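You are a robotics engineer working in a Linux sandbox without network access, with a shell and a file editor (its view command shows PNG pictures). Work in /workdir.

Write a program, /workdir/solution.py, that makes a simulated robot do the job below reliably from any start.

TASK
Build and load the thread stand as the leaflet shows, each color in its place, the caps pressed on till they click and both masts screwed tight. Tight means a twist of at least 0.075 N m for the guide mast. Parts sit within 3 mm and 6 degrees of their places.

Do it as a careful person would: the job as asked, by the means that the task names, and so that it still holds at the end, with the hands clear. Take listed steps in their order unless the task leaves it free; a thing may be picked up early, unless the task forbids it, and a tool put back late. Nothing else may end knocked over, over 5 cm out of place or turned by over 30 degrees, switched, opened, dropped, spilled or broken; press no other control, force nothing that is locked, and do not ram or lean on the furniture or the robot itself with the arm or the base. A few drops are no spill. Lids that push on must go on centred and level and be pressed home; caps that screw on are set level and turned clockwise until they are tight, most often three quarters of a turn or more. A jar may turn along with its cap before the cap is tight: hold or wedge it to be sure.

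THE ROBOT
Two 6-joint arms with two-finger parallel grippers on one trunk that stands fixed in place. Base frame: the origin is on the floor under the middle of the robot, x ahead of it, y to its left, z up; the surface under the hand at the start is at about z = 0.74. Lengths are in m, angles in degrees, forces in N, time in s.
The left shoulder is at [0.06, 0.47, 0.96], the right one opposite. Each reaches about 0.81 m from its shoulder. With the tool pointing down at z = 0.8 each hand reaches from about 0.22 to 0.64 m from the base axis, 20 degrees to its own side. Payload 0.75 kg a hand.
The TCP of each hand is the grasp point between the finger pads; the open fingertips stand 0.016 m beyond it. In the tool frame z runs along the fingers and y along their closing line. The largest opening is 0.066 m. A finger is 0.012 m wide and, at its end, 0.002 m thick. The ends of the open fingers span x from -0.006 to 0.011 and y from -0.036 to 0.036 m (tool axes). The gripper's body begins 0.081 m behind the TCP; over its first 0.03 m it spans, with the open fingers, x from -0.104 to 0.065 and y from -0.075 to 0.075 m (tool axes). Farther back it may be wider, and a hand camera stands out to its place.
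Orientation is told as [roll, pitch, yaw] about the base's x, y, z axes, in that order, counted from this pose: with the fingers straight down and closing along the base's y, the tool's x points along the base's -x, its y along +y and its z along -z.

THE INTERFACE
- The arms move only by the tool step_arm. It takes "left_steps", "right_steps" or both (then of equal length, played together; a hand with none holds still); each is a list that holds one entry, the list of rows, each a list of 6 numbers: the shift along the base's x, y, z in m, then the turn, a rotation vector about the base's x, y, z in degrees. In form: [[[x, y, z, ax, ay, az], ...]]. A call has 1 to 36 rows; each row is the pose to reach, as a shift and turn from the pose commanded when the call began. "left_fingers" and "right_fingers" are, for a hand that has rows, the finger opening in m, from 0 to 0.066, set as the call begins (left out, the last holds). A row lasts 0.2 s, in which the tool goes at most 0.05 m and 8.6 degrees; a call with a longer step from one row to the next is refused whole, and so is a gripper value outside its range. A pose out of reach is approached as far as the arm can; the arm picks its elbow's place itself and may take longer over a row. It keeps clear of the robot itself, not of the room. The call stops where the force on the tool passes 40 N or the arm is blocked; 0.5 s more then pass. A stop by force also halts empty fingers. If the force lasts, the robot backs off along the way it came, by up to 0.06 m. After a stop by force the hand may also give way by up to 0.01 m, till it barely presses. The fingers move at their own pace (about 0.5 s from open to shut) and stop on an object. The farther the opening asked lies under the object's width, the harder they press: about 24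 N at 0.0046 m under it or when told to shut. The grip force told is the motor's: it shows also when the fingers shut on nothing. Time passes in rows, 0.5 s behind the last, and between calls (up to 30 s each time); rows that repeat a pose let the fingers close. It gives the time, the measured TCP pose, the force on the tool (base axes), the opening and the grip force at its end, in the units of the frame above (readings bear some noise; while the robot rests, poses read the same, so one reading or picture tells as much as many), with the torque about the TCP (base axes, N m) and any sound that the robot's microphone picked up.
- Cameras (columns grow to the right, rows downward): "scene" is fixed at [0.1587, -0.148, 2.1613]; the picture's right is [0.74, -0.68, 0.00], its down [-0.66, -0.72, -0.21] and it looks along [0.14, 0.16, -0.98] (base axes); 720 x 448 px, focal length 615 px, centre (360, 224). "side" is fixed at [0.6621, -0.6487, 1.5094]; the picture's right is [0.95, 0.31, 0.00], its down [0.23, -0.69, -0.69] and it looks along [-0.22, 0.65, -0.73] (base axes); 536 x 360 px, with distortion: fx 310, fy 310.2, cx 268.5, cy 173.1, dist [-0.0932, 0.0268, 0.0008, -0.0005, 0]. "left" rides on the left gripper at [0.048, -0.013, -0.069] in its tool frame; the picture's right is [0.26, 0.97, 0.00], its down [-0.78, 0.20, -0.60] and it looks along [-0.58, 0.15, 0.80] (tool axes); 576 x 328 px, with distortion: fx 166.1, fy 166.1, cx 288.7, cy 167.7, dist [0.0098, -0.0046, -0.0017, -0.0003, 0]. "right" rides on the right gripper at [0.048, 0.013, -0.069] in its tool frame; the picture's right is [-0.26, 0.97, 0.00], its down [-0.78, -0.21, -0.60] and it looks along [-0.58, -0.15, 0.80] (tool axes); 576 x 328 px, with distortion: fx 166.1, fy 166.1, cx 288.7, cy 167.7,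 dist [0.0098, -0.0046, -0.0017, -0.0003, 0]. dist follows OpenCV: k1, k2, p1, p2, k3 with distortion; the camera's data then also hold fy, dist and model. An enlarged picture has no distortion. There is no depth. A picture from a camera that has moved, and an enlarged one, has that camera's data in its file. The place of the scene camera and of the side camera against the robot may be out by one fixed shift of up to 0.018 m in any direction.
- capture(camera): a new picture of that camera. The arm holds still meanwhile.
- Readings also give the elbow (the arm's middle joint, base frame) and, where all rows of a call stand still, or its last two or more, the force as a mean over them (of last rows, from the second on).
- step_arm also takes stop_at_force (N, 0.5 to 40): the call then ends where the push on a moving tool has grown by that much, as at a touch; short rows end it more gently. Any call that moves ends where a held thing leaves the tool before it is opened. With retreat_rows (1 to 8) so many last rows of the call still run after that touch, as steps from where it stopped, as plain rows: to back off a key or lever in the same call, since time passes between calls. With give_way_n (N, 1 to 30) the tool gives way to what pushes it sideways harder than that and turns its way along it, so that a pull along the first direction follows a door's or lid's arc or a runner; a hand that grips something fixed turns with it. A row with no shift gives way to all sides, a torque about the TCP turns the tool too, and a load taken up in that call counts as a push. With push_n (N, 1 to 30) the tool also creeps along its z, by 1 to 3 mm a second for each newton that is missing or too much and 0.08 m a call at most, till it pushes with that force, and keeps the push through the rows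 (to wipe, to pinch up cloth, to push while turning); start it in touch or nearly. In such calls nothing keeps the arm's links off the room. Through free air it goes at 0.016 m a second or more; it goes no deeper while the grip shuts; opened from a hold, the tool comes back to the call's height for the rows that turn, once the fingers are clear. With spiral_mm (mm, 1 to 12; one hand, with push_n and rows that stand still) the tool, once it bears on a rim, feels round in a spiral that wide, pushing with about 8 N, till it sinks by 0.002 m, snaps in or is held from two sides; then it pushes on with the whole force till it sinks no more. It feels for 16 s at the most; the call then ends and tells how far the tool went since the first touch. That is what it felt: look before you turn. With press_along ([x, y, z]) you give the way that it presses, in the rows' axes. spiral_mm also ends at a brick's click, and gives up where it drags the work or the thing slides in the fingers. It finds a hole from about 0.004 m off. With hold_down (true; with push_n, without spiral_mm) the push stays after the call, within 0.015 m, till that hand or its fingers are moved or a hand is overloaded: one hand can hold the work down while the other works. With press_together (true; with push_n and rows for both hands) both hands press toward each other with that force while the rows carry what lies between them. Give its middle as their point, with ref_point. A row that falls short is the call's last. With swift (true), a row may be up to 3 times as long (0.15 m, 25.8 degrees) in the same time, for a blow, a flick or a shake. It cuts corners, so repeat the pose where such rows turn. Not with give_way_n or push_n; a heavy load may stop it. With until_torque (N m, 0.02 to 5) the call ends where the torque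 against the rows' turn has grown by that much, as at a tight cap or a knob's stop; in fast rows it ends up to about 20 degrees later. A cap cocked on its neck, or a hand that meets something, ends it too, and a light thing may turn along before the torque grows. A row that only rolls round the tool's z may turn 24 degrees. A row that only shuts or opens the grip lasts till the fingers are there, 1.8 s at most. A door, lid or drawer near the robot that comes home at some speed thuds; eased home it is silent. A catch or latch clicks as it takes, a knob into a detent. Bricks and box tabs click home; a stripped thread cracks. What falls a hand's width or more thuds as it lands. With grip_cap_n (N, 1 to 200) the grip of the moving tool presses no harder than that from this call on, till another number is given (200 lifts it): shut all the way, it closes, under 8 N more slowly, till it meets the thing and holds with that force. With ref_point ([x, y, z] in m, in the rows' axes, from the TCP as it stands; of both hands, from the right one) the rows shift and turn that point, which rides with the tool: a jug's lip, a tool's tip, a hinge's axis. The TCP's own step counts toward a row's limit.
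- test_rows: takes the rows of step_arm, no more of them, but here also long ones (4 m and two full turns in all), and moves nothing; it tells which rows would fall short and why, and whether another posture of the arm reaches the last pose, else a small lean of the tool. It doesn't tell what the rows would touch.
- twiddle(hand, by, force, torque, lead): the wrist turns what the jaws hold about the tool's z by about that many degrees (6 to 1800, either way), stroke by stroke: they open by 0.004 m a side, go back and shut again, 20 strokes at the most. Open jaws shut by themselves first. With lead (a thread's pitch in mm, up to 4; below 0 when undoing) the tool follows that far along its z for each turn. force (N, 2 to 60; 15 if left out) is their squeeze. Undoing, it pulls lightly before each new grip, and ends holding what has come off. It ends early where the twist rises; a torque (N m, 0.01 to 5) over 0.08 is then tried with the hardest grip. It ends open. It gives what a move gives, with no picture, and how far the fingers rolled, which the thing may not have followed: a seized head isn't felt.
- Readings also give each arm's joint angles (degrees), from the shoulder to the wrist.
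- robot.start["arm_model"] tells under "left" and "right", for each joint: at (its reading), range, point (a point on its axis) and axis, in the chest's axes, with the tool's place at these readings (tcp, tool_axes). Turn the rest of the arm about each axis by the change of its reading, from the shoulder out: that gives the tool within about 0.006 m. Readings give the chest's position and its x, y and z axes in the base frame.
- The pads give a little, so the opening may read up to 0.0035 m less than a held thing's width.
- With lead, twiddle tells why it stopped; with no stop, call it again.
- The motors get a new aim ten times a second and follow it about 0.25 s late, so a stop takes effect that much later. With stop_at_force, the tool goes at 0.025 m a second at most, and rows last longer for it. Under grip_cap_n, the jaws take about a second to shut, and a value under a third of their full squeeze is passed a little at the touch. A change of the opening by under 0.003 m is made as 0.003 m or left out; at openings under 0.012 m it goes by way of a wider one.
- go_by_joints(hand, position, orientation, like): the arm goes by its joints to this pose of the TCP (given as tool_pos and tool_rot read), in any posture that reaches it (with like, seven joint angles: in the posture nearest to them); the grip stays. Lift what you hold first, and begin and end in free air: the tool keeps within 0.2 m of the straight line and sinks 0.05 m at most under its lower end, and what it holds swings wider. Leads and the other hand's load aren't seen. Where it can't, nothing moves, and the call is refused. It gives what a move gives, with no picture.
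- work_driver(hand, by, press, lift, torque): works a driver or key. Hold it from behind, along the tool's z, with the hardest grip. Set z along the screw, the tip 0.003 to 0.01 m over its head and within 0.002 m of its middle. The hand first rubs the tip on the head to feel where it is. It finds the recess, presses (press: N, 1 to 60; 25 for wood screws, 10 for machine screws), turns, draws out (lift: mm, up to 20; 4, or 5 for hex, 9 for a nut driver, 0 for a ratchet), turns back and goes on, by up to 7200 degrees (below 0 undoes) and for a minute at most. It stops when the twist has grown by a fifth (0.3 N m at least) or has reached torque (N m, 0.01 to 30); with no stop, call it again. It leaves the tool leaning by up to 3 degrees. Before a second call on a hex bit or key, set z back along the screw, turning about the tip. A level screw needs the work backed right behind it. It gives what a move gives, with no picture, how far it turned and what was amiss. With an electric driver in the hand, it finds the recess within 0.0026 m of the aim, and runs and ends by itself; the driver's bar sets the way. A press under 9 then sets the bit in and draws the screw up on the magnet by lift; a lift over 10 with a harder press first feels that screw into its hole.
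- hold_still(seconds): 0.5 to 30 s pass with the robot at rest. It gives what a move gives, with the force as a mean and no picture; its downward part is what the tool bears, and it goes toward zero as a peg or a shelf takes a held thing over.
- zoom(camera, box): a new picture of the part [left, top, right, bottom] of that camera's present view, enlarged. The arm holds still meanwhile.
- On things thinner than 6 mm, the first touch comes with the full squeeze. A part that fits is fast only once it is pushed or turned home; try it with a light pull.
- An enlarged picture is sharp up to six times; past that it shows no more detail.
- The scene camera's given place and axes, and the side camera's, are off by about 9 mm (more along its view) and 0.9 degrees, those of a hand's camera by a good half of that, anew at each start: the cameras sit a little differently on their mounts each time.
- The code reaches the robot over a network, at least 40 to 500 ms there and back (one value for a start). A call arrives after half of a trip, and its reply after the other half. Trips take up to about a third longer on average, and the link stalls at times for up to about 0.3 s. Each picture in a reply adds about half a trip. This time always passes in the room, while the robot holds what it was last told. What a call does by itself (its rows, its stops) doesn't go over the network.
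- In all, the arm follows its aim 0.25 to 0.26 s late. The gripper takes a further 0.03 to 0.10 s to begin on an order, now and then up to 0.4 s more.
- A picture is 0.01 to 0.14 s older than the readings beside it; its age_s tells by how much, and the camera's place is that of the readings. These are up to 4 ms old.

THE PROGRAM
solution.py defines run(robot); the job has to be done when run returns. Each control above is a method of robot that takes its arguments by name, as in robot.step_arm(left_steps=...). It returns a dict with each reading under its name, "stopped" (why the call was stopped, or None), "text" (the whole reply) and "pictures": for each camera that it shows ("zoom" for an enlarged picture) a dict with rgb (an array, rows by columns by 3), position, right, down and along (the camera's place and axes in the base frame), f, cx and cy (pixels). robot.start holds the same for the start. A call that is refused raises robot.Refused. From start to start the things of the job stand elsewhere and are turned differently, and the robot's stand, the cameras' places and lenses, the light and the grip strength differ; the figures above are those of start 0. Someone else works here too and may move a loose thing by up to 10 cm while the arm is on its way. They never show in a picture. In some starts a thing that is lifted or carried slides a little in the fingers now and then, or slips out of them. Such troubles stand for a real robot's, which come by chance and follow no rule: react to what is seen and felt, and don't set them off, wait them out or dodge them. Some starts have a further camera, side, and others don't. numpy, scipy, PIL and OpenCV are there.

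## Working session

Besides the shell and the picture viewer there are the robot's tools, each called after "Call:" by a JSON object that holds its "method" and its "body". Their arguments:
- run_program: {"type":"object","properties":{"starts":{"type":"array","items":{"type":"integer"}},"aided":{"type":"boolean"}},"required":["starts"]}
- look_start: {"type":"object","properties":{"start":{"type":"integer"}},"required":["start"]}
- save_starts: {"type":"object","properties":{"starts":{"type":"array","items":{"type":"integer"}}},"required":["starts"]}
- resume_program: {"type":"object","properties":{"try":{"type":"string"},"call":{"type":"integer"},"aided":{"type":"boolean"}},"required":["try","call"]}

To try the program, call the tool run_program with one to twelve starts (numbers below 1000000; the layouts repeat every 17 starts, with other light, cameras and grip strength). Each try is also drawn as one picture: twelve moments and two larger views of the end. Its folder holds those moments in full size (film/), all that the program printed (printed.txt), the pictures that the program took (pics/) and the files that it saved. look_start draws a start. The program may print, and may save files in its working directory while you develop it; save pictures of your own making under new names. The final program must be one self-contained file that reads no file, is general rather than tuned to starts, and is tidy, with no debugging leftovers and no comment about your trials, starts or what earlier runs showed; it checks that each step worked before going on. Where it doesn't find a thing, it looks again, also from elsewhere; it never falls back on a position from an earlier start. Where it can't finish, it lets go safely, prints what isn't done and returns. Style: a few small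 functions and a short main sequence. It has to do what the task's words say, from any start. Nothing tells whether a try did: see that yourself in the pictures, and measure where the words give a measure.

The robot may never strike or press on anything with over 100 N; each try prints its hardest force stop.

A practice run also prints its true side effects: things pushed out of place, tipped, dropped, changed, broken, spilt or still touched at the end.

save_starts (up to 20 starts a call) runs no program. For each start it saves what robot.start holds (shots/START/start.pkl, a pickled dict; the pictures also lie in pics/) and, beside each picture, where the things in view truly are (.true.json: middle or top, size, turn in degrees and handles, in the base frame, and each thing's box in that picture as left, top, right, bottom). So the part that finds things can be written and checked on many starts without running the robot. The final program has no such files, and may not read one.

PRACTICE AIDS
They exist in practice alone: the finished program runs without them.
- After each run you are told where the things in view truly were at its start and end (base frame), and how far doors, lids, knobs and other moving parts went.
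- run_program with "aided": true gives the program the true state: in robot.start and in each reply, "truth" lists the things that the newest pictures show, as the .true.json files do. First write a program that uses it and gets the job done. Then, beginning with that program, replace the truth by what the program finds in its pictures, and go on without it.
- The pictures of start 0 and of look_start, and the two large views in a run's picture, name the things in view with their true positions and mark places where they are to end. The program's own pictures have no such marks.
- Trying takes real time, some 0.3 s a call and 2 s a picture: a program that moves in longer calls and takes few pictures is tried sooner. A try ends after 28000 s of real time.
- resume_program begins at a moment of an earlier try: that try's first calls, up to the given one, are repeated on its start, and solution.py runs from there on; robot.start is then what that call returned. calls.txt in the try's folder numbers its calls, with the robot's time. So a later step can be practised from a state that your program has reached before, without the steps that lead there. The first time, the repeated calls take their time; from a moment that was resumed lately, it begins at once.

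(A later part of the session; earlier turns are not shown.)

View /workdir/pics/m.png

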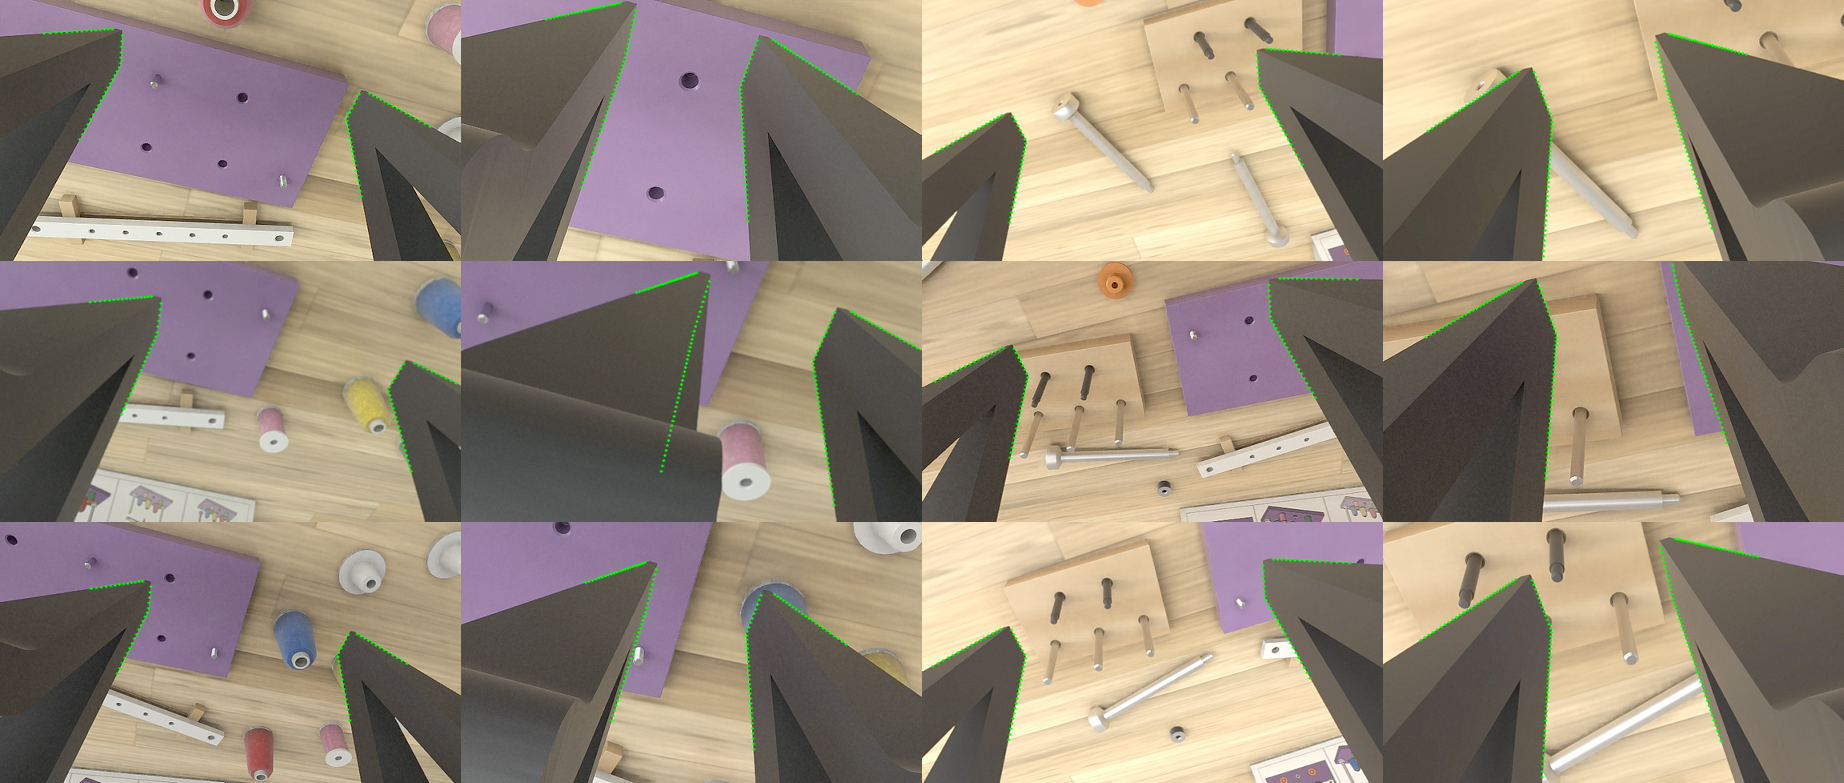

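```bash
cd /workdir; ls; wc -l src/* dev/*
```

```text
dev
pics
runs
shots
solution.py
src
start0
   186 src/10_geometry.py
    42 src/20_parts.py
    64 src/30_kinematics.py
   125 src/40_vision.py
   157 src/50_world.py
    36 src/55_survey.py
   105 src/60_robot.py
    63 src/65_motion.py
    15 dev/build.py
    38 dev/bundle.py
   830 dev/core.py
    26 dev/dims.py
    86 dev/lib0.py
    11 dev/mont.py
    33 dev/replay.py
    46 dev/t_close.py
    23 dev/t_collect.py
    25 dev/t_jit.py
    52 dev/trace.py
   141 dev/vis0.py
  2104 total
```

```bash
cd /workdir; cat src/10_geometry.py src/20_parts.py src/30_kinematics.py
```

```text
"""Builds and loads the thread stand.

Edge models of the parts are fitted to enlarged pictures. One Kalman filter turns these fits into the
places of all things and into the errors of the arms and cameras; the arms are steered by that estimate.
"""
from functools import lru_cache

import cv2
import numpy as np
from scipy.spatial.transform import Rotation

MM, DEG = 0.001, np.pi / 180
TABLE = 0.74
UP = np.array([0.0, 0.0, 1.0])
norm = np.linalg.norm


class Failed(Exception):
    """A step didn't work."""


# ---------------------------------------------------------------- frames and solids

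def frame(p=(0, 0, 0), R=np.eye(3)):
    T = np.eye(4)
    T[:3, :3], T[:3, 3] = R, p
    return T


def inv(T):
    return frame(-T[:3, :3].T @ T[:3, 3], T[:3, :3].T)


def put(T, points):
    return np.asarray(points) @ T[:3, :3].T + T[:3, 3]


def turn(vector):
    return cv2.Rodrigues(np.asarray(vector, float))[0]


def twist(x):
    return frame(x[:3], turn(x[3:6]))


def untwist(T):
    return np.r_[T[:3, 3], Rotation.from_matrix(T[:3, :3]).as_rotvec()]


def unit(v):
    return v / (norm(v, axis=-1, keepdims=True) + 1e-12)


def raised(T, height):
    return frame([0, 0, height]) @ T


def jacobian(f, x, columns=None, step=1e-5):
    value = f(x)
    J = np.zeros((len(value), len(x)))
    for i in range(len(x)) if columns is None else columns:
        nudged = x.copy()
        nudged[i] += step
        J[:, i] = (f(nudged) - value) / step
    return value, J


class Lathe:
    """A solid turned about z, from its (radius, height) profile in mm; rims are further visible circles."""

    def __init__(self, profile, rims=(), at=(0, 0, 0)):
        profile = np.reshape(profile, (-1, 2)) * MM
        self.at = np.array(at) * MM
        self.circles = np.r_[profile, np.reshape(rims, (-1, 2)) * MM]
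        bands = np.c_[profile[:-1], profile[1:]]
        self.bands = bands[bands[:, 3] > bands[:, 1]]

    def edges(self, eye, gap):
        """Points and tangents of its circles and of its outline as seen from eye."""
        eye, found = eye - self.at, []
        for r, z in self.circles:
            a = np.linspace(0, 2 * np.pi, max(10, int(2 * np.pi * r / gap)), endpoint=False)
            found.append(np.c_[r * np.cos(a), r * np.sin(a), z + 0 * a, -np.sin(a), np.cos(a), 0 * a])
        for r0, z0, r1, z1 in self.bands:
            cos = (r0 + (r1 - r0) / (z1 - z0) * (eye[2] - z0)) / (norm(eye[:2]) + 1e-9)
            if abs(cos) < 1 and z1 - z0 > 0.7 * gap:
                for a in np.arctan2(eye[1], eye[0]) + np.arccos(cos) * np.array([1, -1]):
                    out = np.array([np.cos(a), np.sin(a), 0])
                    found.append(along(r0 * out + z0 * UP, r1 * out + z1 * UP, gap))
        return np.vstack(found) + np.r_[self.at, 0, 0, 0]

    def hides(self, eye, points, grow):
        """Which of the points lie behind it."""
        d, p = eye - points + 1e-9, points - self.at
        r0, z0, r1, z1 = self.bands.T[:, :, None]
        ta, tb = (z0 - grow - p[:, 2]) / d[:, 2], (z1 + grow - p[:, 2]) / d[:, 2]
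        first, last = np.maximum(np.minimum(ta, tb), 0), np.minimum(np.maximum(ta, tb), 1)
        slope = (r1 - r0) / (z1 - z0)
        r, dr = r0 + grow + slope * (p[:, 2] - z0), slope * d[:, 2]
        a = d[:, 0] ** 2 + d[:, 1] ** 2 - dr ** 2
        b = p[:, 0] * d[:, 0] + p[:, 1] * d[:, 1] - r * dr
        c = p[:, 0] ** 2 + p[:, 1] ** 2 - r ** 2
        nearest = np.clip(-b / np.maximum(a, 1e-12), first, np.maximum(first, last))
        inside = np.min([a * t * t + 2 * b * t + c for t in (first, last, nearest)], 0) < 0
        return ((first < last) & inside).any(0)

    def distance(self, points):
        p = points - self.at
        r0, z0, r1, z1 = self.bands.T[:, :, None]
        z = np.clip(p[:, 2], z0, z1)
        out = np.hypot(p[:, 0], p[:, 1]) - r0 - (r1 - r0) * (z - z0) / (z1 - z0)
        return np.hypot(np.maximum(out, 0), p[:, 2] - z).min(0, initial=1.0)

    def surface(self, gap):
        rings = [np.zeros((0, 3))]
        for r0, z0, r1, z1 in self.bands:
            a = np.linspace(0, 2 * np.pi, max(6, int(2 * np.pi * r0 / gap)), endpoint=False)
            for t in np.linspace(0, 1, 2 + int((z1 - z0) / gap)):
                r = r0 + t * (r1 - r0)
                rings.append(np.c_[r * np.cos(a), r * np.sin(a), z0 + t * (z1 - z0) + 0 * a])
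        return np.vstack(rings) + self.at


class Wedge:
    """A solid between two upright rectangles (x0, x1, y0, y1, z) in mm."""

    def __init__(self, low, high):
        self.corners = np.array([[[[x, y, e[4]] for x in e[:2]] for y in e[2:4]] for e in (low, high)]) * MM
        faces = [np.take(self.corners, side, axis) for axis in range(3) for side in range(2)]
        normals = unit(np.array([np.cross(f[1, 1] - f[0, 0], f[1, 0] - f[0, 1]) for f in faces]))
        middles = np.array([f.mean((0, 1)) for f in faces])
        self.normals = normals * np.sign(((middles - middles.mean(0)) * normals).sum(1))[:, None]
        self.offsets = (self.normals * middles).sum(1)

    def edges(self, eye, gap):
        ends = [np.moveaxis(self.corners, axis, 2).reshape(4, 2, 3) for axis in range(3)]
        return np.vstack([along(a, b, 1.5 * gap) for a, b in np.vstack(ends)])

    def hides(self, eye, points, grow):
        rate = (eye - points) @ self.normals.T + 1e-12
        t = (self.offsets + grow - points @ self.normals.T) / rate
        return np.where(rate < 0, t, 0).max(1, initial=0) < np.where(rate > 0, t, 1).min(1, initial=1)

    def distance(self, points):
        return norm(np.maximum(points @ self.normals.T - self.offsets, 0), axis=1)

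    def surface(self, gap):
        grid = self.corners
        for axis in range(3):
            a, b = np.split(grid, 2, axis)
            steps = np.linspace(0, 1, 2 + int(norm(b - a, axis=-1).max() / gap))
            grid = np.concatenate([a + t * (b - a) for t in steps], axis)
        shell = np.ones(grid.shape[:3], bool)
        shell[1:-1, 1:-1, 1:-1] = False
        return grid[shell]


def box(x0, x1, y0, y1, z0, z1):
    return Wedge((x0, x1, y0, y1, z0), (x0, x1, y0, y1, z1))


def along(a, b, gap):
    n = max(1, int(norm(b - a) / gap + 0.3))
    return np.c_[a + np.outer((np.arange(n) + 0.5) / n, b - a), np.tile(unit(b - a), (n, 1))]


class Shape:
    """A union of solids."""

    def __init__(self, *solids):
        self.solids = solids
        self.points = np.vstack([s.surface(9 * MM) for s in solids])
        self.middle = (self.points.min(0) + self.points.max(0)) / 2
        self.radius = norm(self.points - self.middle, axis=1).max()

    def hides(self, eye, points, grow=-0.15 * MM):
        return np.any([s.hides(eye, points, grow) for s in self.solids], 0)

    def edges(self, eye, gap):
        found = np.vstack([s.edges(eye, gap) for s in self.solids])
        found = found[~self.hides(eye, found[:, :3])]
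        return found[:, :3], found[:, 3:]

    def distance(self, points):
        return np.min([s.distance(points) for s in self.solids], 0)


# ---------------------------------------------------------------- the parts, each with its origin under its middle

BASE_TOP = 20
CONE_HOLES = [(35, 70), (35, 0), (35, -70)]
SPOOL_HOLES = [(-35, 70), (-35, -70)]
MAST_STUDS = [(35, 128), (35, -128)]
BOBBIN_STUD = (-35, 0)
BLOCK_HOLES = {'cone pin': [(25, 50), (25, 0), (25, -50)], 'spool pin': [(-25, 25), (-25, -25)]}

SHAPES = {
    'base': Shape(box(-70, 70, -150, 150, 0, BASE_TOP),
                  *[Lathe([], [(5.3, BASE_TOP)], (x, y, 0)) for x, y in CONE_HOLES + SPOOL_HOLES],
                  *[Lathe([(3.3, 0), (3.3, 17)], at=(x, y, BASE_TOP)) for x, y in MAST_STUDS],
                  Lathe([(2.8, 0), (2.8, 14)], at=(*BOBBIN_STUD, BASE_TOP))),
    'block': Shape(box(-50, 50, -75, 75, 0, 25),
                   *[Lathe([], [(5.5, 25)], (x, y, 0)) for holes in BLOCK_HOLES.values() for x, y in holes]),
    'cone pin': Shape(Lathe([(3.2, 0), (4, 1), (4, 89), (3.2, 90)])),
    'spool pin': Shape(Lathe([(3.2, 0), (4, 1), (4, 65), (3, 65), (3, 75), (2, 76)])),
    'seat': Shape(Lathe([(23, 0), (23, 4), (12.3, 4), (8.7, 32)], [(4.4, 32)])),
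    'cone': Shape(Lathe([(20.5, 0), (20.5, 4), (14.5, 61), (11.5, 66), (7.4, 66), (7.4, 70)], [(5.3, 70)])),
    'reel': Shape(Lathe([(16, 0), (16, 2.5), (15, 2.5), (15, 47.5), (16, 47.5), (16, 50)], [(5, 50)])),
    'cap': Shape(Lathe([(16, 0), (16, 3), (7.5, 3), (7.5, 14.2), (6.7, 15)], [(3.1, 15)])),
    'bobbin': Shape(Lathe([(10.25, 0), (10.25, 0.8), (9.2, 0.8), (9.2, 11.2), (10.25, 11.2), (10.25, 12)], [(3.6, 12)])),
    'mast': Shape(Lathe([(16, 0), (16, 14), (7, 20), (7, 160), (4, 160), (4, 174)])),
    'guide': Shape(box(-11, 11, -142, 142, 0, 9), *[Lathe([], [(4.6, 9)], (0, y, 0)) for _, y in MAST_STUDS],
                   *[Lathe([], [(2.8, 9)], (0, y, 0)) for y in (-70, -35, 0, 35, 70)]),
    'leaflet': Shape(Wedge((0, 8, -215, 215, 0), (150, 158, -215, 215, 265))),
}

OPEN = 0.066
PALM = [box(-22, 22, -75, 75, -101, -74), box(-42, 14, -27, 27, -150, -100), box(-30, 30, -40, 40, -215, -140),
        box(-160, -40, -26, 26, -138, -82), box(20, 65, -28, 28, -97, -68)]


def fingers(width, sides=(1, -1)):
    """The solids of the fingers at this opening, in the tool's frame."""
    half = width / MM / 2
    cuts = [(-22, 22, 7.5, 27, -76), (-29, 28, 7, 27, -53), (-23, 26, 5.5, 27, -38), (-2.5, 8.5, 0, 2, 16)]
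    return [Wedge(*[(x0, x1, s * (half + y0), s * (half + y1), z) for x0, x1, y0, y1, z in pair])
            for s in sides for pair in zip(cuts, cuts[1:])]


# ---------------------------------------------------------------- kinematics

SIDE = {'left': 1, 'right': -1}
OTHER = {'left': 'right', 'right': 'left'}
SHOULDER = {hand: np.array([0.06, 0.47 * side, 0.96]) for hand, side in SIDE.items()}
UPPER, FOREARM, WRIST = np.array([0.06, 0, 0.3]), 0.3, 0.1997
FLANGE = np.array([[0, 0, 1.0], [0, 1, 0], [-1, 0, 0]])
DOWN = np.diag([-1.0, 1, -1])
LIMITS = np.array([[-170, 170], [-95, 65], [36, 165], [-150, 150], [14, 118], [-168, 168]]) * DEG

# An arm's errors: joint zeros, their passing changes, the shoulder's place, link lengths, the camera's seat.
ZEROS, DRIFT, STAND, LINKS, SEAT = slice(0, 6), slice(6, 12), slice(12, 18), slice(18, 20), slice(20, 26)
DRIFT_SPREAD = np.array([0.04, 0.05, 0.06, 0.15, 0.15, 0.15]) * DEG
ARM_SPREAD = np.r_[np.array([1, 1, 1.2, 3, 3, 3]) * DEG, DRIFT_SPREAD, [8 * MM] * 3, [0.3 * DEG] * 3,
                   [1.5 * MM] * 2, [4 * MM] * 3, [0.5 * DEG] * 3]
NO_ERRORS = np.zeros(len(ARM_SPREAD))


def about(axis, angle):
    return turn(np.eye(3)[axis] * angle)


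def links(hand, q, errors=NO_ERRORS):
    """Elbow, wrist and tool pose at the joint readings q."""
    q = q + errors[ZEROS] + errors[DRIFT]
    R = turn(errors[STAND][3:]) @ about(2, q[0]) @ about(1, q[1])
    elbow = SHOULDER[hand] + errors[STAND][:3] + R @ (UPPER + errors[LINKS][0] * UP)
    R = R @ about(1, q[2] - np.pi / 2)
    wrist = elbow + R[:, 0] * (FOREARM + errors[LINKS][1])
    R = R @ about(0, q[3]) @ about(1, q[4]) @ about(0, q[5]) @ FLANGE
    return elbow, wrist, frame(wrist + WRIST * R[:, 2], R)


def forward(hand, q, errors=NO_ERRORS):
    return links(hand, q, errors)[2]


def backward(hand, T, errors=NO_ERRORS):
    """The joint readings for a tool pose; the arm is stretched if that is out of reach."""
    T = inv(frame(SHOULDER[hand] + errors[STAND][:3], turn(errors[STAND][3:]))) @ T
    w = T[:3, 3] - WRIST * T[:3, 2]
    elbow, forearm = UPPER + errors[LINKS][0] * UP, FOREARM + errors[LINKS][1]
    upper, crank = norm(elbow), np.arctan2(elbow[0], elbow[2])
    bend = np.arccos(np.clip((w @ w - upper ** 2 - forearm ** 2) / (2 * upper * forearm), -1, 1))
    waist = np.arctan2(w[1], w[0])
    lean = np.arctan2(norm(w[:2]), w[2]) - np.arctan2(forearm * np.sin(bend), upper + forearm * np.cos(bend))
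    M = (about(2, waist) @ about(1, lean + bend - np.pi / 2)).T @ T[:3, :3] @ FLANGE.T
    return np.array([waist, lean - crank, bend + crank, np.arctan2(M[1, 0], -M[2, 0]), np.arccos(np.clip(M[0, 0], -1, 1)),
                     np.arctan2(M[0, 1], M[0, 2])]) - errors[ZEROS] - errors[DRIFT]


def joint_room(q):
    return min((q - LIMITS[:, 0]).min(), (LIMITS[:, 1] - q).min())


def leaning(heading, tilt):
    """The tool's axes when it leans by tilt from straight down toward the heading."""
    return about(2, heading) @ about(1, -tilt) @ DOWN


def bearing(hand, p):
    return np.arctan2(p[1] - SHOULDER[hand][1], p[0] - SHOULDER[hand][0])
```

```bash
cd /workdir; cat src/40_vision.py src/50_world.py
```

```text
# ---------------------------------------------------------------- pictures

def camera_pose(picture):
    U, _, V = np.linalg.svd(np.c_[picture['right'], picture['down'], picture['along']])
    return frame(picture['position'], U @ V)


class View:
    """A picture without distortion; poses given to it are in the camera's frame."""

    def __init__(self, camera, picture):
        self.camera, self.f = camera, picture['f']
        self.centre = np.array([picture['cx'], picture['cy']]) - 0.5
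        self.rgb = picture['rgb']
        self.lab = cv2.cvtColor(self.rgb.astype(np.float32) / 255, cv2.COLOR_RGB2Lab)
        self.size = np.array(self.rgb.shape[1::-1])
        self.tensors = {}

    def pixels(self, points):
        return self.centre + self.f * points[..., :2] / np.maximum(points[..., 2:], 1e-3)

    def shows(self, uv):
        return (uv > 3).all(-1) & (uv < self.size - 4).all(-1)

    def contrast(self, uv, normals, blur):
        """The step in colour across the normals at the pixels uv (n, k, 2)."""
        if blur not in self.tensors:
            self.tensors[blur] = edge_tensor(self.lab, blur)
        xx, xy, yy = np.moveaxis(cv2.remap(self.tensors[blur], uv.astype(np.float32), None, cv2.INTER_LINEAR), 2, 0)
        nx, ny = np.moveaxis(normals, 2, 0)
        across = xx * nx * nx + 2 * xy * nx * ny + yy * ny * ny
        return np.sqrt(np.maximum(3 * across - 2 * (xx + yy), 0))

    def outline(self, shape, C, hiders=(), gap=4):
        """The shape's visible edge points, with their pixels and normals."""
        eye = inv(C)[:3, 3]
        points, tangents = shape.edges(eye, gap * norm(eye - shape.middle) / self.f)
        seen = put(C, points)
        uv = self.pixels(seen)
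        keep = (seen[:, 2] > 0.01) & self.shows(uv)
        for other, pose, grow in hiders:
            back = inv(pose)
            keep[keep] = ~other.hides(back[:3, 3], put(back, seen[keep]), grow)
        way = unit(self.pixels(put(C, points + 1e-4 * tangents)) - uv)
        return points[keep], uv[keep], np.c_[-way[:, 1], way[:, 0]][keep]

    def match(self, uv, normals, reach, blur):
        """The nearest clear edge along each normal, and a weight for it."""
        k = np.arange(-int(2 * reach) - 1, int(2 * reach) + 2) / 2
        e = self.contrast(uv[:, None] + k[:, None] * normals[:, None], normals[:, None], blur)
        inner = e[:, 1:-1]
        merit = np.minimum(inner, 10 + 0.2 * inner) * np.exp(-(k[1:-1] / reach) ** 2)
        merit *= (inner > e[:, :-2]) & (inner >= e[:, 2:])
        i, j = np.arange(len(uv)), merit.argmax(1) + 1
        a, b, c = e[i, j - 1], e[i, j], e[i, j + 1]
        found = merit.max(1) > 0
        offset = np.where(found, k[j] + 0.25 * (a - c) / np.minimum(a - 2 * b + c, -1e-6), 0)
        return uv + offset[:, None] * normals, found * np.clip((b - 1.5) / 5, 0, 1)

    def slide(self, uv, normals, spread):
        """Merits and shifts of a whole outline whose place has this covariance in pixels."""
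        reach = np.minimum(3.5 * np.sqrt(np.diag(spread)) + 2, 130)
        blur = 1.0 if reach.max() < 14 else 1.5 if reach.max() < 35 else 2.5
        shifts = np.stack(np.meshgrid(*[np.arange(-int(r / blur), int(r / blur) + 1) * blur for r in reach]), -1)
        flat, few = shifts.reshape(-1, 2), slice(None, None, 1 + len(uv) // 120)
        merit = np.minimum(self.contrast(uv[few, None] + flat, normals[few, None], blur), 10).mean(0)
        merit *= np.exp(-0.015 * (flat @ np.linalg.inv(spread + np.eye(2)) * flat).sum(1))
        merit = merit.reshape(shifts.shape[:2]).astype(np.float32)
        peaks = (merit == cv2.dilate(merit, np.ones((5, 5)))) & (merit >= 0.8 * merit.max())
        return zip(merit[peaks], shifts[peaks])


def edge_tensor(lab, blur):
    smooth = cv2.GaussianBlur(lab, (0, 0), blur) * np.float32([1, 1.5, 1.5]) * (blur / 13)
    gx, gy = cv2.Scharr(smooth, -1, 1, 0), cv2.Scharr(smooth, -1, 0, 1)
    return np.dstack([(gx * gx).sum(2), (gx * gy).sum(2), (gy * gy).sum(2)])


def pixel_slopes(view, C, points):
    """How the points' pixels move with a small twist of their frame: (n, 2, 6)."""
    seen = put(C, points)
    moves = np.stack([np.broadcast_to(a, points.shape) for a in np.eye(3)] + [np.cross(a, points) for a in np.eye(3)], 1)
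    moves = moves @ C[:3, :3].T
    slopes = (moves[..., :2] - moves[..., 2:] * (seen[:, :2] / seen[:, 2:])[:, None]) * view.f / seen[:, None, 2:]
    return slopes.transpose(0, 2, 1)


def refine(view, shape, C, prior, x, hiders, reaches):
    """Pulls the pose C @ twist(x) onto the edges. Gives x, the picture's information and the share that fits."""
    for reach in reaches:
        points, uv, normals = view.outline(shape, C @ twist(x), hiders)
        if len(points) < 12:
            return x, np.zeros((6, 6)), 0.0
        edge, weight = view.match(uv, normals, reach, 1.5 if reach > 4 else 1.0)
        J = (pixel_slopes(view, C @ twist(x), points) * normals[:, :, None]).sum(1)
        off, step = ((edge - uv) * normals).sum(1), np.zeros(6)
        for scale in (0.7, 0.4, 0.3, 0.3):
            w = weight / (1 + ((off - J @ step) / (scale * reach)) ** 2)
            H = J.T @ (J * w[:, None])
            step = np.linalg.solve(H + prior, J.T @ (w * off) - prior @ x)
        x = untwist(twist(x) @ twist(step))
    return x, H, np.mean(weight * (abs(off - J @ step) < 1))


def fit(view, shape, C, spread, hiders=()):
    """Fits a shape that is expected at the pose C with this covariance; as refine, but searches first."""
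    points, uv, normals = view.outline(shape, C, hiders)
    if len(points) < 12:
        return np.zeros(6), np.zeros((6, 6)), 0.0
    slopes = pixel_slopes(view, C, points)
    J, prior = slopes.mean(0), np.linalg.inv(spread)
    gain = spread @ J.T @ np.linalg.inv(J @ spread @ J.T + 0.1 * np.eye(2))
    left = spread - gain @ J @ spread
    rest = np.sqrt(np.einsum('nai,ij,naj->n', slopes, left, slopes).mean())
    draws = np.random.default_rng(0).multivariate_normal(np.zeros(6), left, int(min(rest ** 2 / 2, 60)), check_valid='ignore')
    starts = []
    for x in np.vstack([np.zeros(6), draws]):
        uv, normals = view.outline(shape, C @ twist(x), hiders)[1:]
        if len(uv) >= 12:
            starts += [(merit, x + gain @ shift) for merit, shift in view.slide(uv, normals, J @ spread @ J.T)]
    reaches = [r for r in (10, 7, 5) if r < 2.5 * rest] + [3, 2.5, 2, 2]
    fits = [refine(view, shape, C, prior, x, hiders, reaches)
            for _, x in sorted(starts, key=lambda s: -s[0])[:3 + len(draws) // 6]]
    return max(fits, key=lambda f: f[2] * np.exp(-0.01 * f[0] @ prior @ f[0]))

# ---------------------------------------------------------------- the estimate of arms, cameras and things

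def spread(flat, height, tilt, yaw=0.01):
    """Standard deviations of a pose, from mm and degrees."""
    return np.r_[np.array([flat, flat, height]) * MM, np.array([tilt, tilt, yaw]) * DEG]


class Thing:
    """Its pose is kept in the frame of its carrier: a hand's name, another thing, or None for the room."""

    def __init__(self, kind, pose, at, carrier):
        self.kind, self.shape, self.pose, self.at, self.carrier = kind, SHAPES[kind], pose, at, carrier
        self.colour, self.done = None, False

    def __str__(self):
        return f'{self.colour} {self.kind}' if self.colour else self.kind


class World:
    """An extended Kalman filter."""

    def __init__(self, scene_pose):
        self.x, self.P = np.zeros(0), np.zeros((0, 0))
        self.arm = {hand: self.extend(ARM_SPREAD) for hand in SIDE}
        self.scene, self.scene_pose = self.extend(spread(12, 16, 0.9, 0.9)), scene_pose
        self.q, self.width, self.mount, self.things = {}, {}, {}, []

    def extend(self, deviations):
        at = np.arange(len(deviations)) + len(self.x)
        self.x, self.P = np.pad(self.x, (0, len(at))), np.pad(self.P, (0, len(at)))
        self.P[at, at] = deviations ** 2
        return at

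    def add(self, kind, pose, deviations, carrier=None):
        self.things.append(Thing(kind, pose, self.extend(deviations), carrier))
        return self.things[-1]

    def all(self, kind):
        return [t for t in self.things if t.kind == kind]

    def tool(self, hand, x=None):
        return forward(hand, self.q[hand], (self.x if x is None else x)[self.arm[hand]])

    def camera(self, name, x=None):
        x = self.x if x is None else x
        if name == 'scene':
            return self.scene_pose @ twist(x[self.scene])
        return self.tool(name, x) @ self.mount[name] @ twist(x[self.arm[name]][SEAT])

    def own(self, thing, x=None):
        return thing.pose @ twist((self.x if x is None else x)[thing.at])

    def pose(self, item, x=None):
        if isinstance(item, Thing):
            return self.pose(item.carrier, x) @ self.own(item, x)
        return self.tool(item, x) if item else np.eye(4)

    def columns(self, *items):
        """The entries of the state that these things and cameras depend on."""
        return set().union(*[{*i.at, *self.columns(i.carrier)} if isinstance(i, Thing) else self.arm.get(i, self.scene)
                             for i in items if i])

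    def joints(self, hand, T):
        return backward(hand, T, self.x[self.arm[hand]])

    def moved(self, hand, q):
        """Takes new joint readings; the passing joint errors fade as the arm moves."""
        keep = np.exp(-abs(q - self.q.get(hand, q)).max() / (25 * DEG))
        at = self.arm[hand][DRIFT]
        self.x[at] *= keep
        self.P[at] *= keep
        self.P[:, at] *= keep
        self.P[at, at] += (1 - keep ** 2) * DRIFT_SPREAD ** 2
        self.q[hand] = q

    def loosen(self, thing, deviations):
        self.P[thing.at, thing.at] += deviations ** 2

    def reset(self, thing, pose, deviations, carrier=None):
        """Forgets where the thing was and starts from this pose."""
        thing.pose, thing.carrier = pose, carrier
        self.x[thing.at] = self.P[thing.at] = self.P[:, thing.at] = 0
        self.loosen(thing, deviations)

    def hand_over(self, thing, carrier, deviations):
        """Gives the thing, where it is, to another carrier, with some more doubt."""
        pose_of = lambda x: inv(self.pose(carrier, x)) @ self.pose(thing, x)
        pose, F = pose_of(self.x), np.eye(len(self.x))
        F[thing.at] = jacobian(lambda x: untwist(inv(pose) @ pose_of(x)), self.x, self.columns(thing, carrier))[1]
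        self.P = F @ self.P @ F.T
        thing.pose, thing.carrier, self.x[thing.at] = pose, carrier, 0
        self.loosen(thing, deviations)

    def update(self, measure, columns, H, h):
        """Takes a measurement of measure(x) in information form: matrix H and vector h."""
        x = self.x
        for _ in range(2):
            value, G = jacobian(measure, x, columns)
            K = self.P @ G.T @ np.linalg.inv(np.eye(len(H)) + H @ G @ self.P @ G.T)
            x = self.x + K @ (h - H @ (value + G @ (self.x - x)))
        P = self.P - K @ H @ G @ self.P
        self.x, self.P = x, (P + P.T) / 2

    def insist(self, measure, items, deviations):
        """Takes the knowledge that measure(x) is about zero."""
        self.update(measure, self.columns(*items), np.diag(np.asarray(deviations) ** -2.0), np.zeros(len(deviations)))

    def hand_shape(self, hand):
        return hand_shape(round(self.width[hand], 3))

    def hiders(self, camera, thing):
        """All that may stand between the camera and the thing."""
        back = inv(self.camera(camera))
        found = [(t.shape, back @ self.pose(t), 0.5 * MM) for t in self.things if t is not thing]
        for hand in SIDE:
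            shape = finger_shape(round(self.width[hand], 3)) if hand == camera else self.hand_shape(hand)
            found.append((shape, back @ self.tool(hand), 1.5 * MM))
        return found

    def expected(self, camera, pose_of, items):
        """A pose in the camera's frame, its covariance, and its deviation as a function of the state."""
        C = inv(self.camera(camera)) @ pose_of(self.x)
        deviation = lambda x: untwist(inv(self.camera(camera, x) @ C) @ pose_of(x))
        _, G = jacobian(deviation, self.x, self.columns(camera, *items))
        return C, G @ self.P @ G.T, deviation

    def observe(self, view, shape, pose_of, items, hiders, least):
        """Fits a shape in the view and, if at least this share of it fits, takes the fit in."""
        C, S, deviation = self.expected(view.camera, pose_of, items)
        ray = put(inv(C), [0, 0, 0]) - shape.middle
        floor = np.diag(spread(0.08, 0.08, 0.1, 0.1) ** 2)
        floor[:3, :3] += np.outer(ray, ray) * 0.003 ** 2
        x, H, share = fit(view, shape, C, S + floor, hiders)
        surprise = np.sqrt(x @ np.linalg.solve(S + floor, x))
        trace('see', view, shape, C, x, hiders, share, surprise, items)  # DEV
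        if share < least or surprise > 6:
            return False
        soften = np.linalg.inv(np.eye(6) + H @ floor)
        self.update(deviation, self.columns(view.camera, *items), soften @ H,
                    soften @ (H @ x + np.linalg.solve(S + floor, x)))
        return True

    def see(self, view, thing, least=0.3):
        return self.observe(view, thing.shape, lambda x: self.pose(thing, x), [thing],
                            self.hiders(view.camera, thing), least)


@lru_cache(None)
def finger_shape(width):
    return Shape(*fingers(width))


@lru_cache(None)
def hand_shape(width):
    return Shape(*PALM, *fingers(width))
```

```bash
cd /workdir; cat src/55_survey.py src/60_robot.py src/65_motion.py
```

```text
# ---------------------------------------------------------------- finding things from above

CELL = 2 * MM
GRID = np.stack(np.meshgrid(np.arange(0.14, 1.1, CELL), np.arange(-0.8, 0.8, CELL), [0.0], indexing='ij'), -1)[:, :, 0]


class Scan:
    """Slides outlines over the table, as one view shows it."""

    def __init__(self, view, camera):
        self.view, self.back = view, inv(camera)
        self.layer = lru_cache(150)(self.layer)

    def layer(self, height, way):
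        """The contrast of level edges that run this way, at this height over each cell."""
        uv = self.view.pixels(put(self.back, GRID + height * UP).astype(np.float32))
        tangent = unit(self.back[:2, :3] @ [np.cos(way), np.sin(way), 0])
        return np.minimum(self.view.contrast(uv, np.float32([[[-tangent[1], tangent[0]]]]), 2), 8)

    def candidates(self, shape, rests, count):
        """The best few places for the shape, which lies in one of the poses rests."""
        best, which = np.zeros(GRID.shape[:2], np.float32), np.zeros(GRID.shape[:2], int)
        for i, rest in enumerate(rests):
            points, tangents = shape.edges(put(inv(rest), 9 * UP), max(3 * MM, shape.radius / 12))
            merit = np.zeros_like(best)
            for p, t in zip(put(rest, points), tangents @ rest[:3, :3].T):
                way = round(np.arctan2(t[1], t[0]) / np.pi * 12) % 12 * np.pi / 12
                (dx, dy), (nx, ny) = np.round(p[:2] / CELL).astype(int), best.shape
                merit[max(-dx, 0):nx - max(dx, 0), max(-dy, 0):ny - max(dy, 0)] += \
                    self.layer(round(p[2] / 0.005) * 0.005, way)[max(dx, 0):nx + min(dx, 0), max(dy, 0):ny + min(dy, 0)]
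            which[merit / len(points) > best] = i
            best = np.maximum(best, merit / len(points))
        peaks = np.argwhere((best == cv2.dilate(best, np.ones((9, 9)))) & (best > 2))
        peaks = peaks[np.argsort(-best[tuple(peaks.T)])[:count]]
        return [(frame(GRID[i, j]) @ rests[which[i, j]], best[i, j]) for i, j in peaks]

# ---------------------------------------------------------------- driving the robot

PLAY = np.array([0.17, 1.1, 0.4, 0.2, 0.25, 0.2]) * DEG   # friction holds a joint this far either side of its rest
SAG = np.array([0, -1.2, -0.35, 0, -0.1, 0]) * DEG        # the mean of command minus reading


class Rig:
    """The robot together with the estimate of its world."""

    def __init__(self, robot):
        self.robot, start = robot, robot.start
        self.lens = {name: start['pictures'][name] for name in ('scene', 'left', 'right')}
        self.world = World(camera_pose(self.lens['scene']))
        self.slack = {hand: np.zeros(6) for hand in SIDE}
        self.take(start)
        for hand in SIDE:
            self.world.mount[hand] = inv(forward(hand, self.world.q[hand])) @ camera_pose(self.lens[hand])

    def take(self, reply):
        """Takes in the readings of a reply."""
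        self.reading = reply
        for hand, side in SIDE.items():
            R = Rotation.from_euler('xyz', reply[hand + '_tool_rot'], degrees=True).as_matrix() @ DOWN
            coarse = np.delete(reply[hand + '_joint angles'], 2) * DEG * [-side, 1, 1, -side, 1, -side]
            self.world.moved(hand, polish(hand, frame(reply[hand + '_tool_pos'], R), coarse))
            self.world.width[hand] = reply[hand + '_width']
        return reply

    def call(self, tool, **arguments):
        try:
            return self.take(getattr(self.robot, tool)(**arguments))
        except self.robot.Refused as refusal:
            raise Failed(f'{tool} was refused: {refusal}')

    def drive(self, hand, path, width=None, rest=1, pace=1.0, ease=True, **options):
        """Moves through joint readings. With ease the commands are led by what friction will hold back."""
        world, commands = self.world, []
        at, slack = world.q[hand], self.slack[hand]
        for q in path:
            lead = np.where(abs(q - at) > 0.01 * DEG, np.sign(q - at) * PLAY, slack) if ease else slack
            first, last = at + SAG + slack, q + SAG + lead
            if ease and abs(lead - slack).max() > 0.3 * DEG and abs(q - at).max() < 6 * DEG:
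                first = at + SAG + lead
                commands.append(first)
            commands += list(np.linspace(first, last, 1 + row_count(hand, first, last, pace))[1:])
            at, slack = q, lead
        commands += commands[-1:] * rest
        if width is not None:
            options[hand + '_fingers'] = float(width)
        while commands:
            batch, commands = commands[:36], commands[36:]
            before = world.q[hand] + SAG + self.slack[hand] if path is not None else before
            path, origin = None, forward(hand, before)
            rows = [row(origin, forward(hand, c)) for c in batch]
            reply = self.call('step_arm', **{hand + '_steps': [rows]}, **options)
            before = batch[-1]
            self.slack[hand] = np.clip(before - SAG - world.q[hand], -PLAY, PLAY)
            trace('drive', hand, before - SAG - world.q[hand], at - world.q[hand], reply)  # DEV
            if reply['stopped']:
                self.slack[hand] = np.zeros(6)
                break
        return reply

    def picture(self, camera, points=None, margin=0.0):
        """An enlarged picture around points of the world, or the whole view."""
        lens, world = self.lens[camera], self.world
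        size = np.array(lens['rgb'].shape[1::-1])
        middle, half = size / 2, size / 2
        if points is not None:
            seen = put(inv(world.camera(camera)), points)
            depth = np.maximum(seen[:, 2:], 0.02)
            uv = np.array([lens['cx'], lens['cy']]) + lens['f'] * seen[:, :2] / depth
            low = np.clip((uv - lens['f'] * margin / depth).min(0), 0, size)
            high = np.clip((uv + lens['f'] * margin / depth).max(0), 0, size)
            half = size / 2 * np.clip(((high - low) / size).max(), 1 / 6, 1)
            middle = np.clip((low + high) / 2, half, size - half)
        corners = [int(round(v)) for v in np.r_[middle - half, middle + half]]
        picture = self.robot.zoom(camera=camera, box=corners)['pictures']['zoom']
        if camera in SIDE:
            world.moved(camera, polish(camera, camera_pose(picture) @ inv(world.mount[camera]), world.q[camera]))
        return View(camera, picture)


def polish(hand, T, q):
    """The joints near q that give the pose T as read, which is finer than the angles as read."""
    scale = np.r_[[1 / (0.05 * MM)] * 3, [1 / (0.03 * DEG)] * 3]
    for _ in range(2):
        off, J = jacobian(lambda q: scale * untwist(inv(T) @ forward(hand, q)), q)
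        q = q - np.linalg.solve(J.T @ J + np.eye(6) / DEG ** 2, J.T @ off)
    return q


def row(origin, T):
    turned = Rotation.from_matrix(T[:3, :3] @ origin[:3, :3].T).as_rotvec(degrees=True)
    return [float(v) for v in np.r_[T[:3, 3] - origin[:3, 3], turned]]


def row_count(hand, a, b, pace):
    poses = [forward(hand, q) for q in np.linspace(a, b, 7)]
    steps = np.array([untwist(inv(p) @ n) for p, n in zip(poses, poses[1:])]) * 6
    most = max(norm(steps[:, :3], axis=1).max() / 0.045, norm(steps[:, 3:], axis=1).max() / (8 * DEG),
               abs(b - a).max() / (10 * DEG))
    return int(most / pace) + 1


# ---------------------------------------------------------------- moving without touching anything

def reachable(q):
    return joint_room(q) > 0


def obstacles(world, hand, skip=()):
    """Shapes and poses of all that the hand must keep clear of."""
    found = [(t.shape, world.pose(t)) for t in world.things if t.carrier != hand and t not in skip]
    return found + [(world.hand_shape(OTHER[hand]), world.tool(OTHER[hand]))]


def clearance(points, things):
    """How far the points stay from the table and the things, up to 5 cm."""
    least = min(0.05, points[:, 2].min() - TABLE)
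    for shape, pose in things:
        near = ((points - put(pose, shape.middle)) ** 2).sum(1) < (shape.radius + max(least, 0)) ** 2
        if near.any():
            least = min(least, shape.distance(put(inv(pose), points[near])).min())
    return least


def line(world, hand, a, b, like, step=10 * MM):
    """Joint readings along the straight way between two tool poses."""
    way = untwist(inv(a) @ b)
    count = int(max(norm(way[:3]) / step, norm(way[3:]) / (3 * DEG))) + 1
    return [world.joints(hand, a @ twist(way * (i + 1) / count), like) for i in range(count)]


def travel(rig, hand, goal, width=None):
    """Goes to the joint readings goal, over the top of whatever stands in the way."""
    world = rig.world
    errors, things = world.x[world.arm[hand]], obstacles(world, hand)
    body = np.vstack([world.hand_shape(hand).points] +
                     [put(world.own(t), t.shape.points) for t in world.things if t.carrier == hand])
    room = lambda q: clearance(put(forward(hand, q, errors), body), things)
    ends = [world.q[hand], goal]
    poses = [forward(hand, q, errors) for q in ends]
    routes = []
    for top in [0, *np.arange(min(T[2, 3] for T in poses) + 0.02, 1.25, 0.03)]:
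        out, back = [[np.clip(v, *LIMITS.T) for v in line(world, hand, T, raised(T, max(top - T[2, 3], 0)), q, 0.02)]
                     for q, T in zip(ends, poses)]
        across = np.linspace(out[-1], back[-1], 2 + int(abs(out[-1] - back[-1]).max() / (3 * DEG)))
        least = min(room(q) for q in across)
        routes.append((least, out + back[::-1] + [goal]))
        if least > 0.035:
            break
    least, path = max(routes, key=lambda r: r[0])
    if least < 0.01:
        raise Failed(f'no free way for the {hand} hand')
    rig.drive(hand, path, width)


def settle(rig, hand, T, within=0.4 * MM, tries=6):
    """Brings the tool from nearby to the pose T."""
    world = rig.world
    for _ in range(tries):
        off = untwist(inv(T) @ world.tool(hand))
        trace('settle', hand, T[:3, :3] @ off[:3] / MM, off[3:] / DEG)  # DEV
        if norm(off[:3]) < within and norm(off[3:]) < within / 0.03:
            break
        rig.drive(hand, [world.joints(hand, T, world.q[hand])])
```

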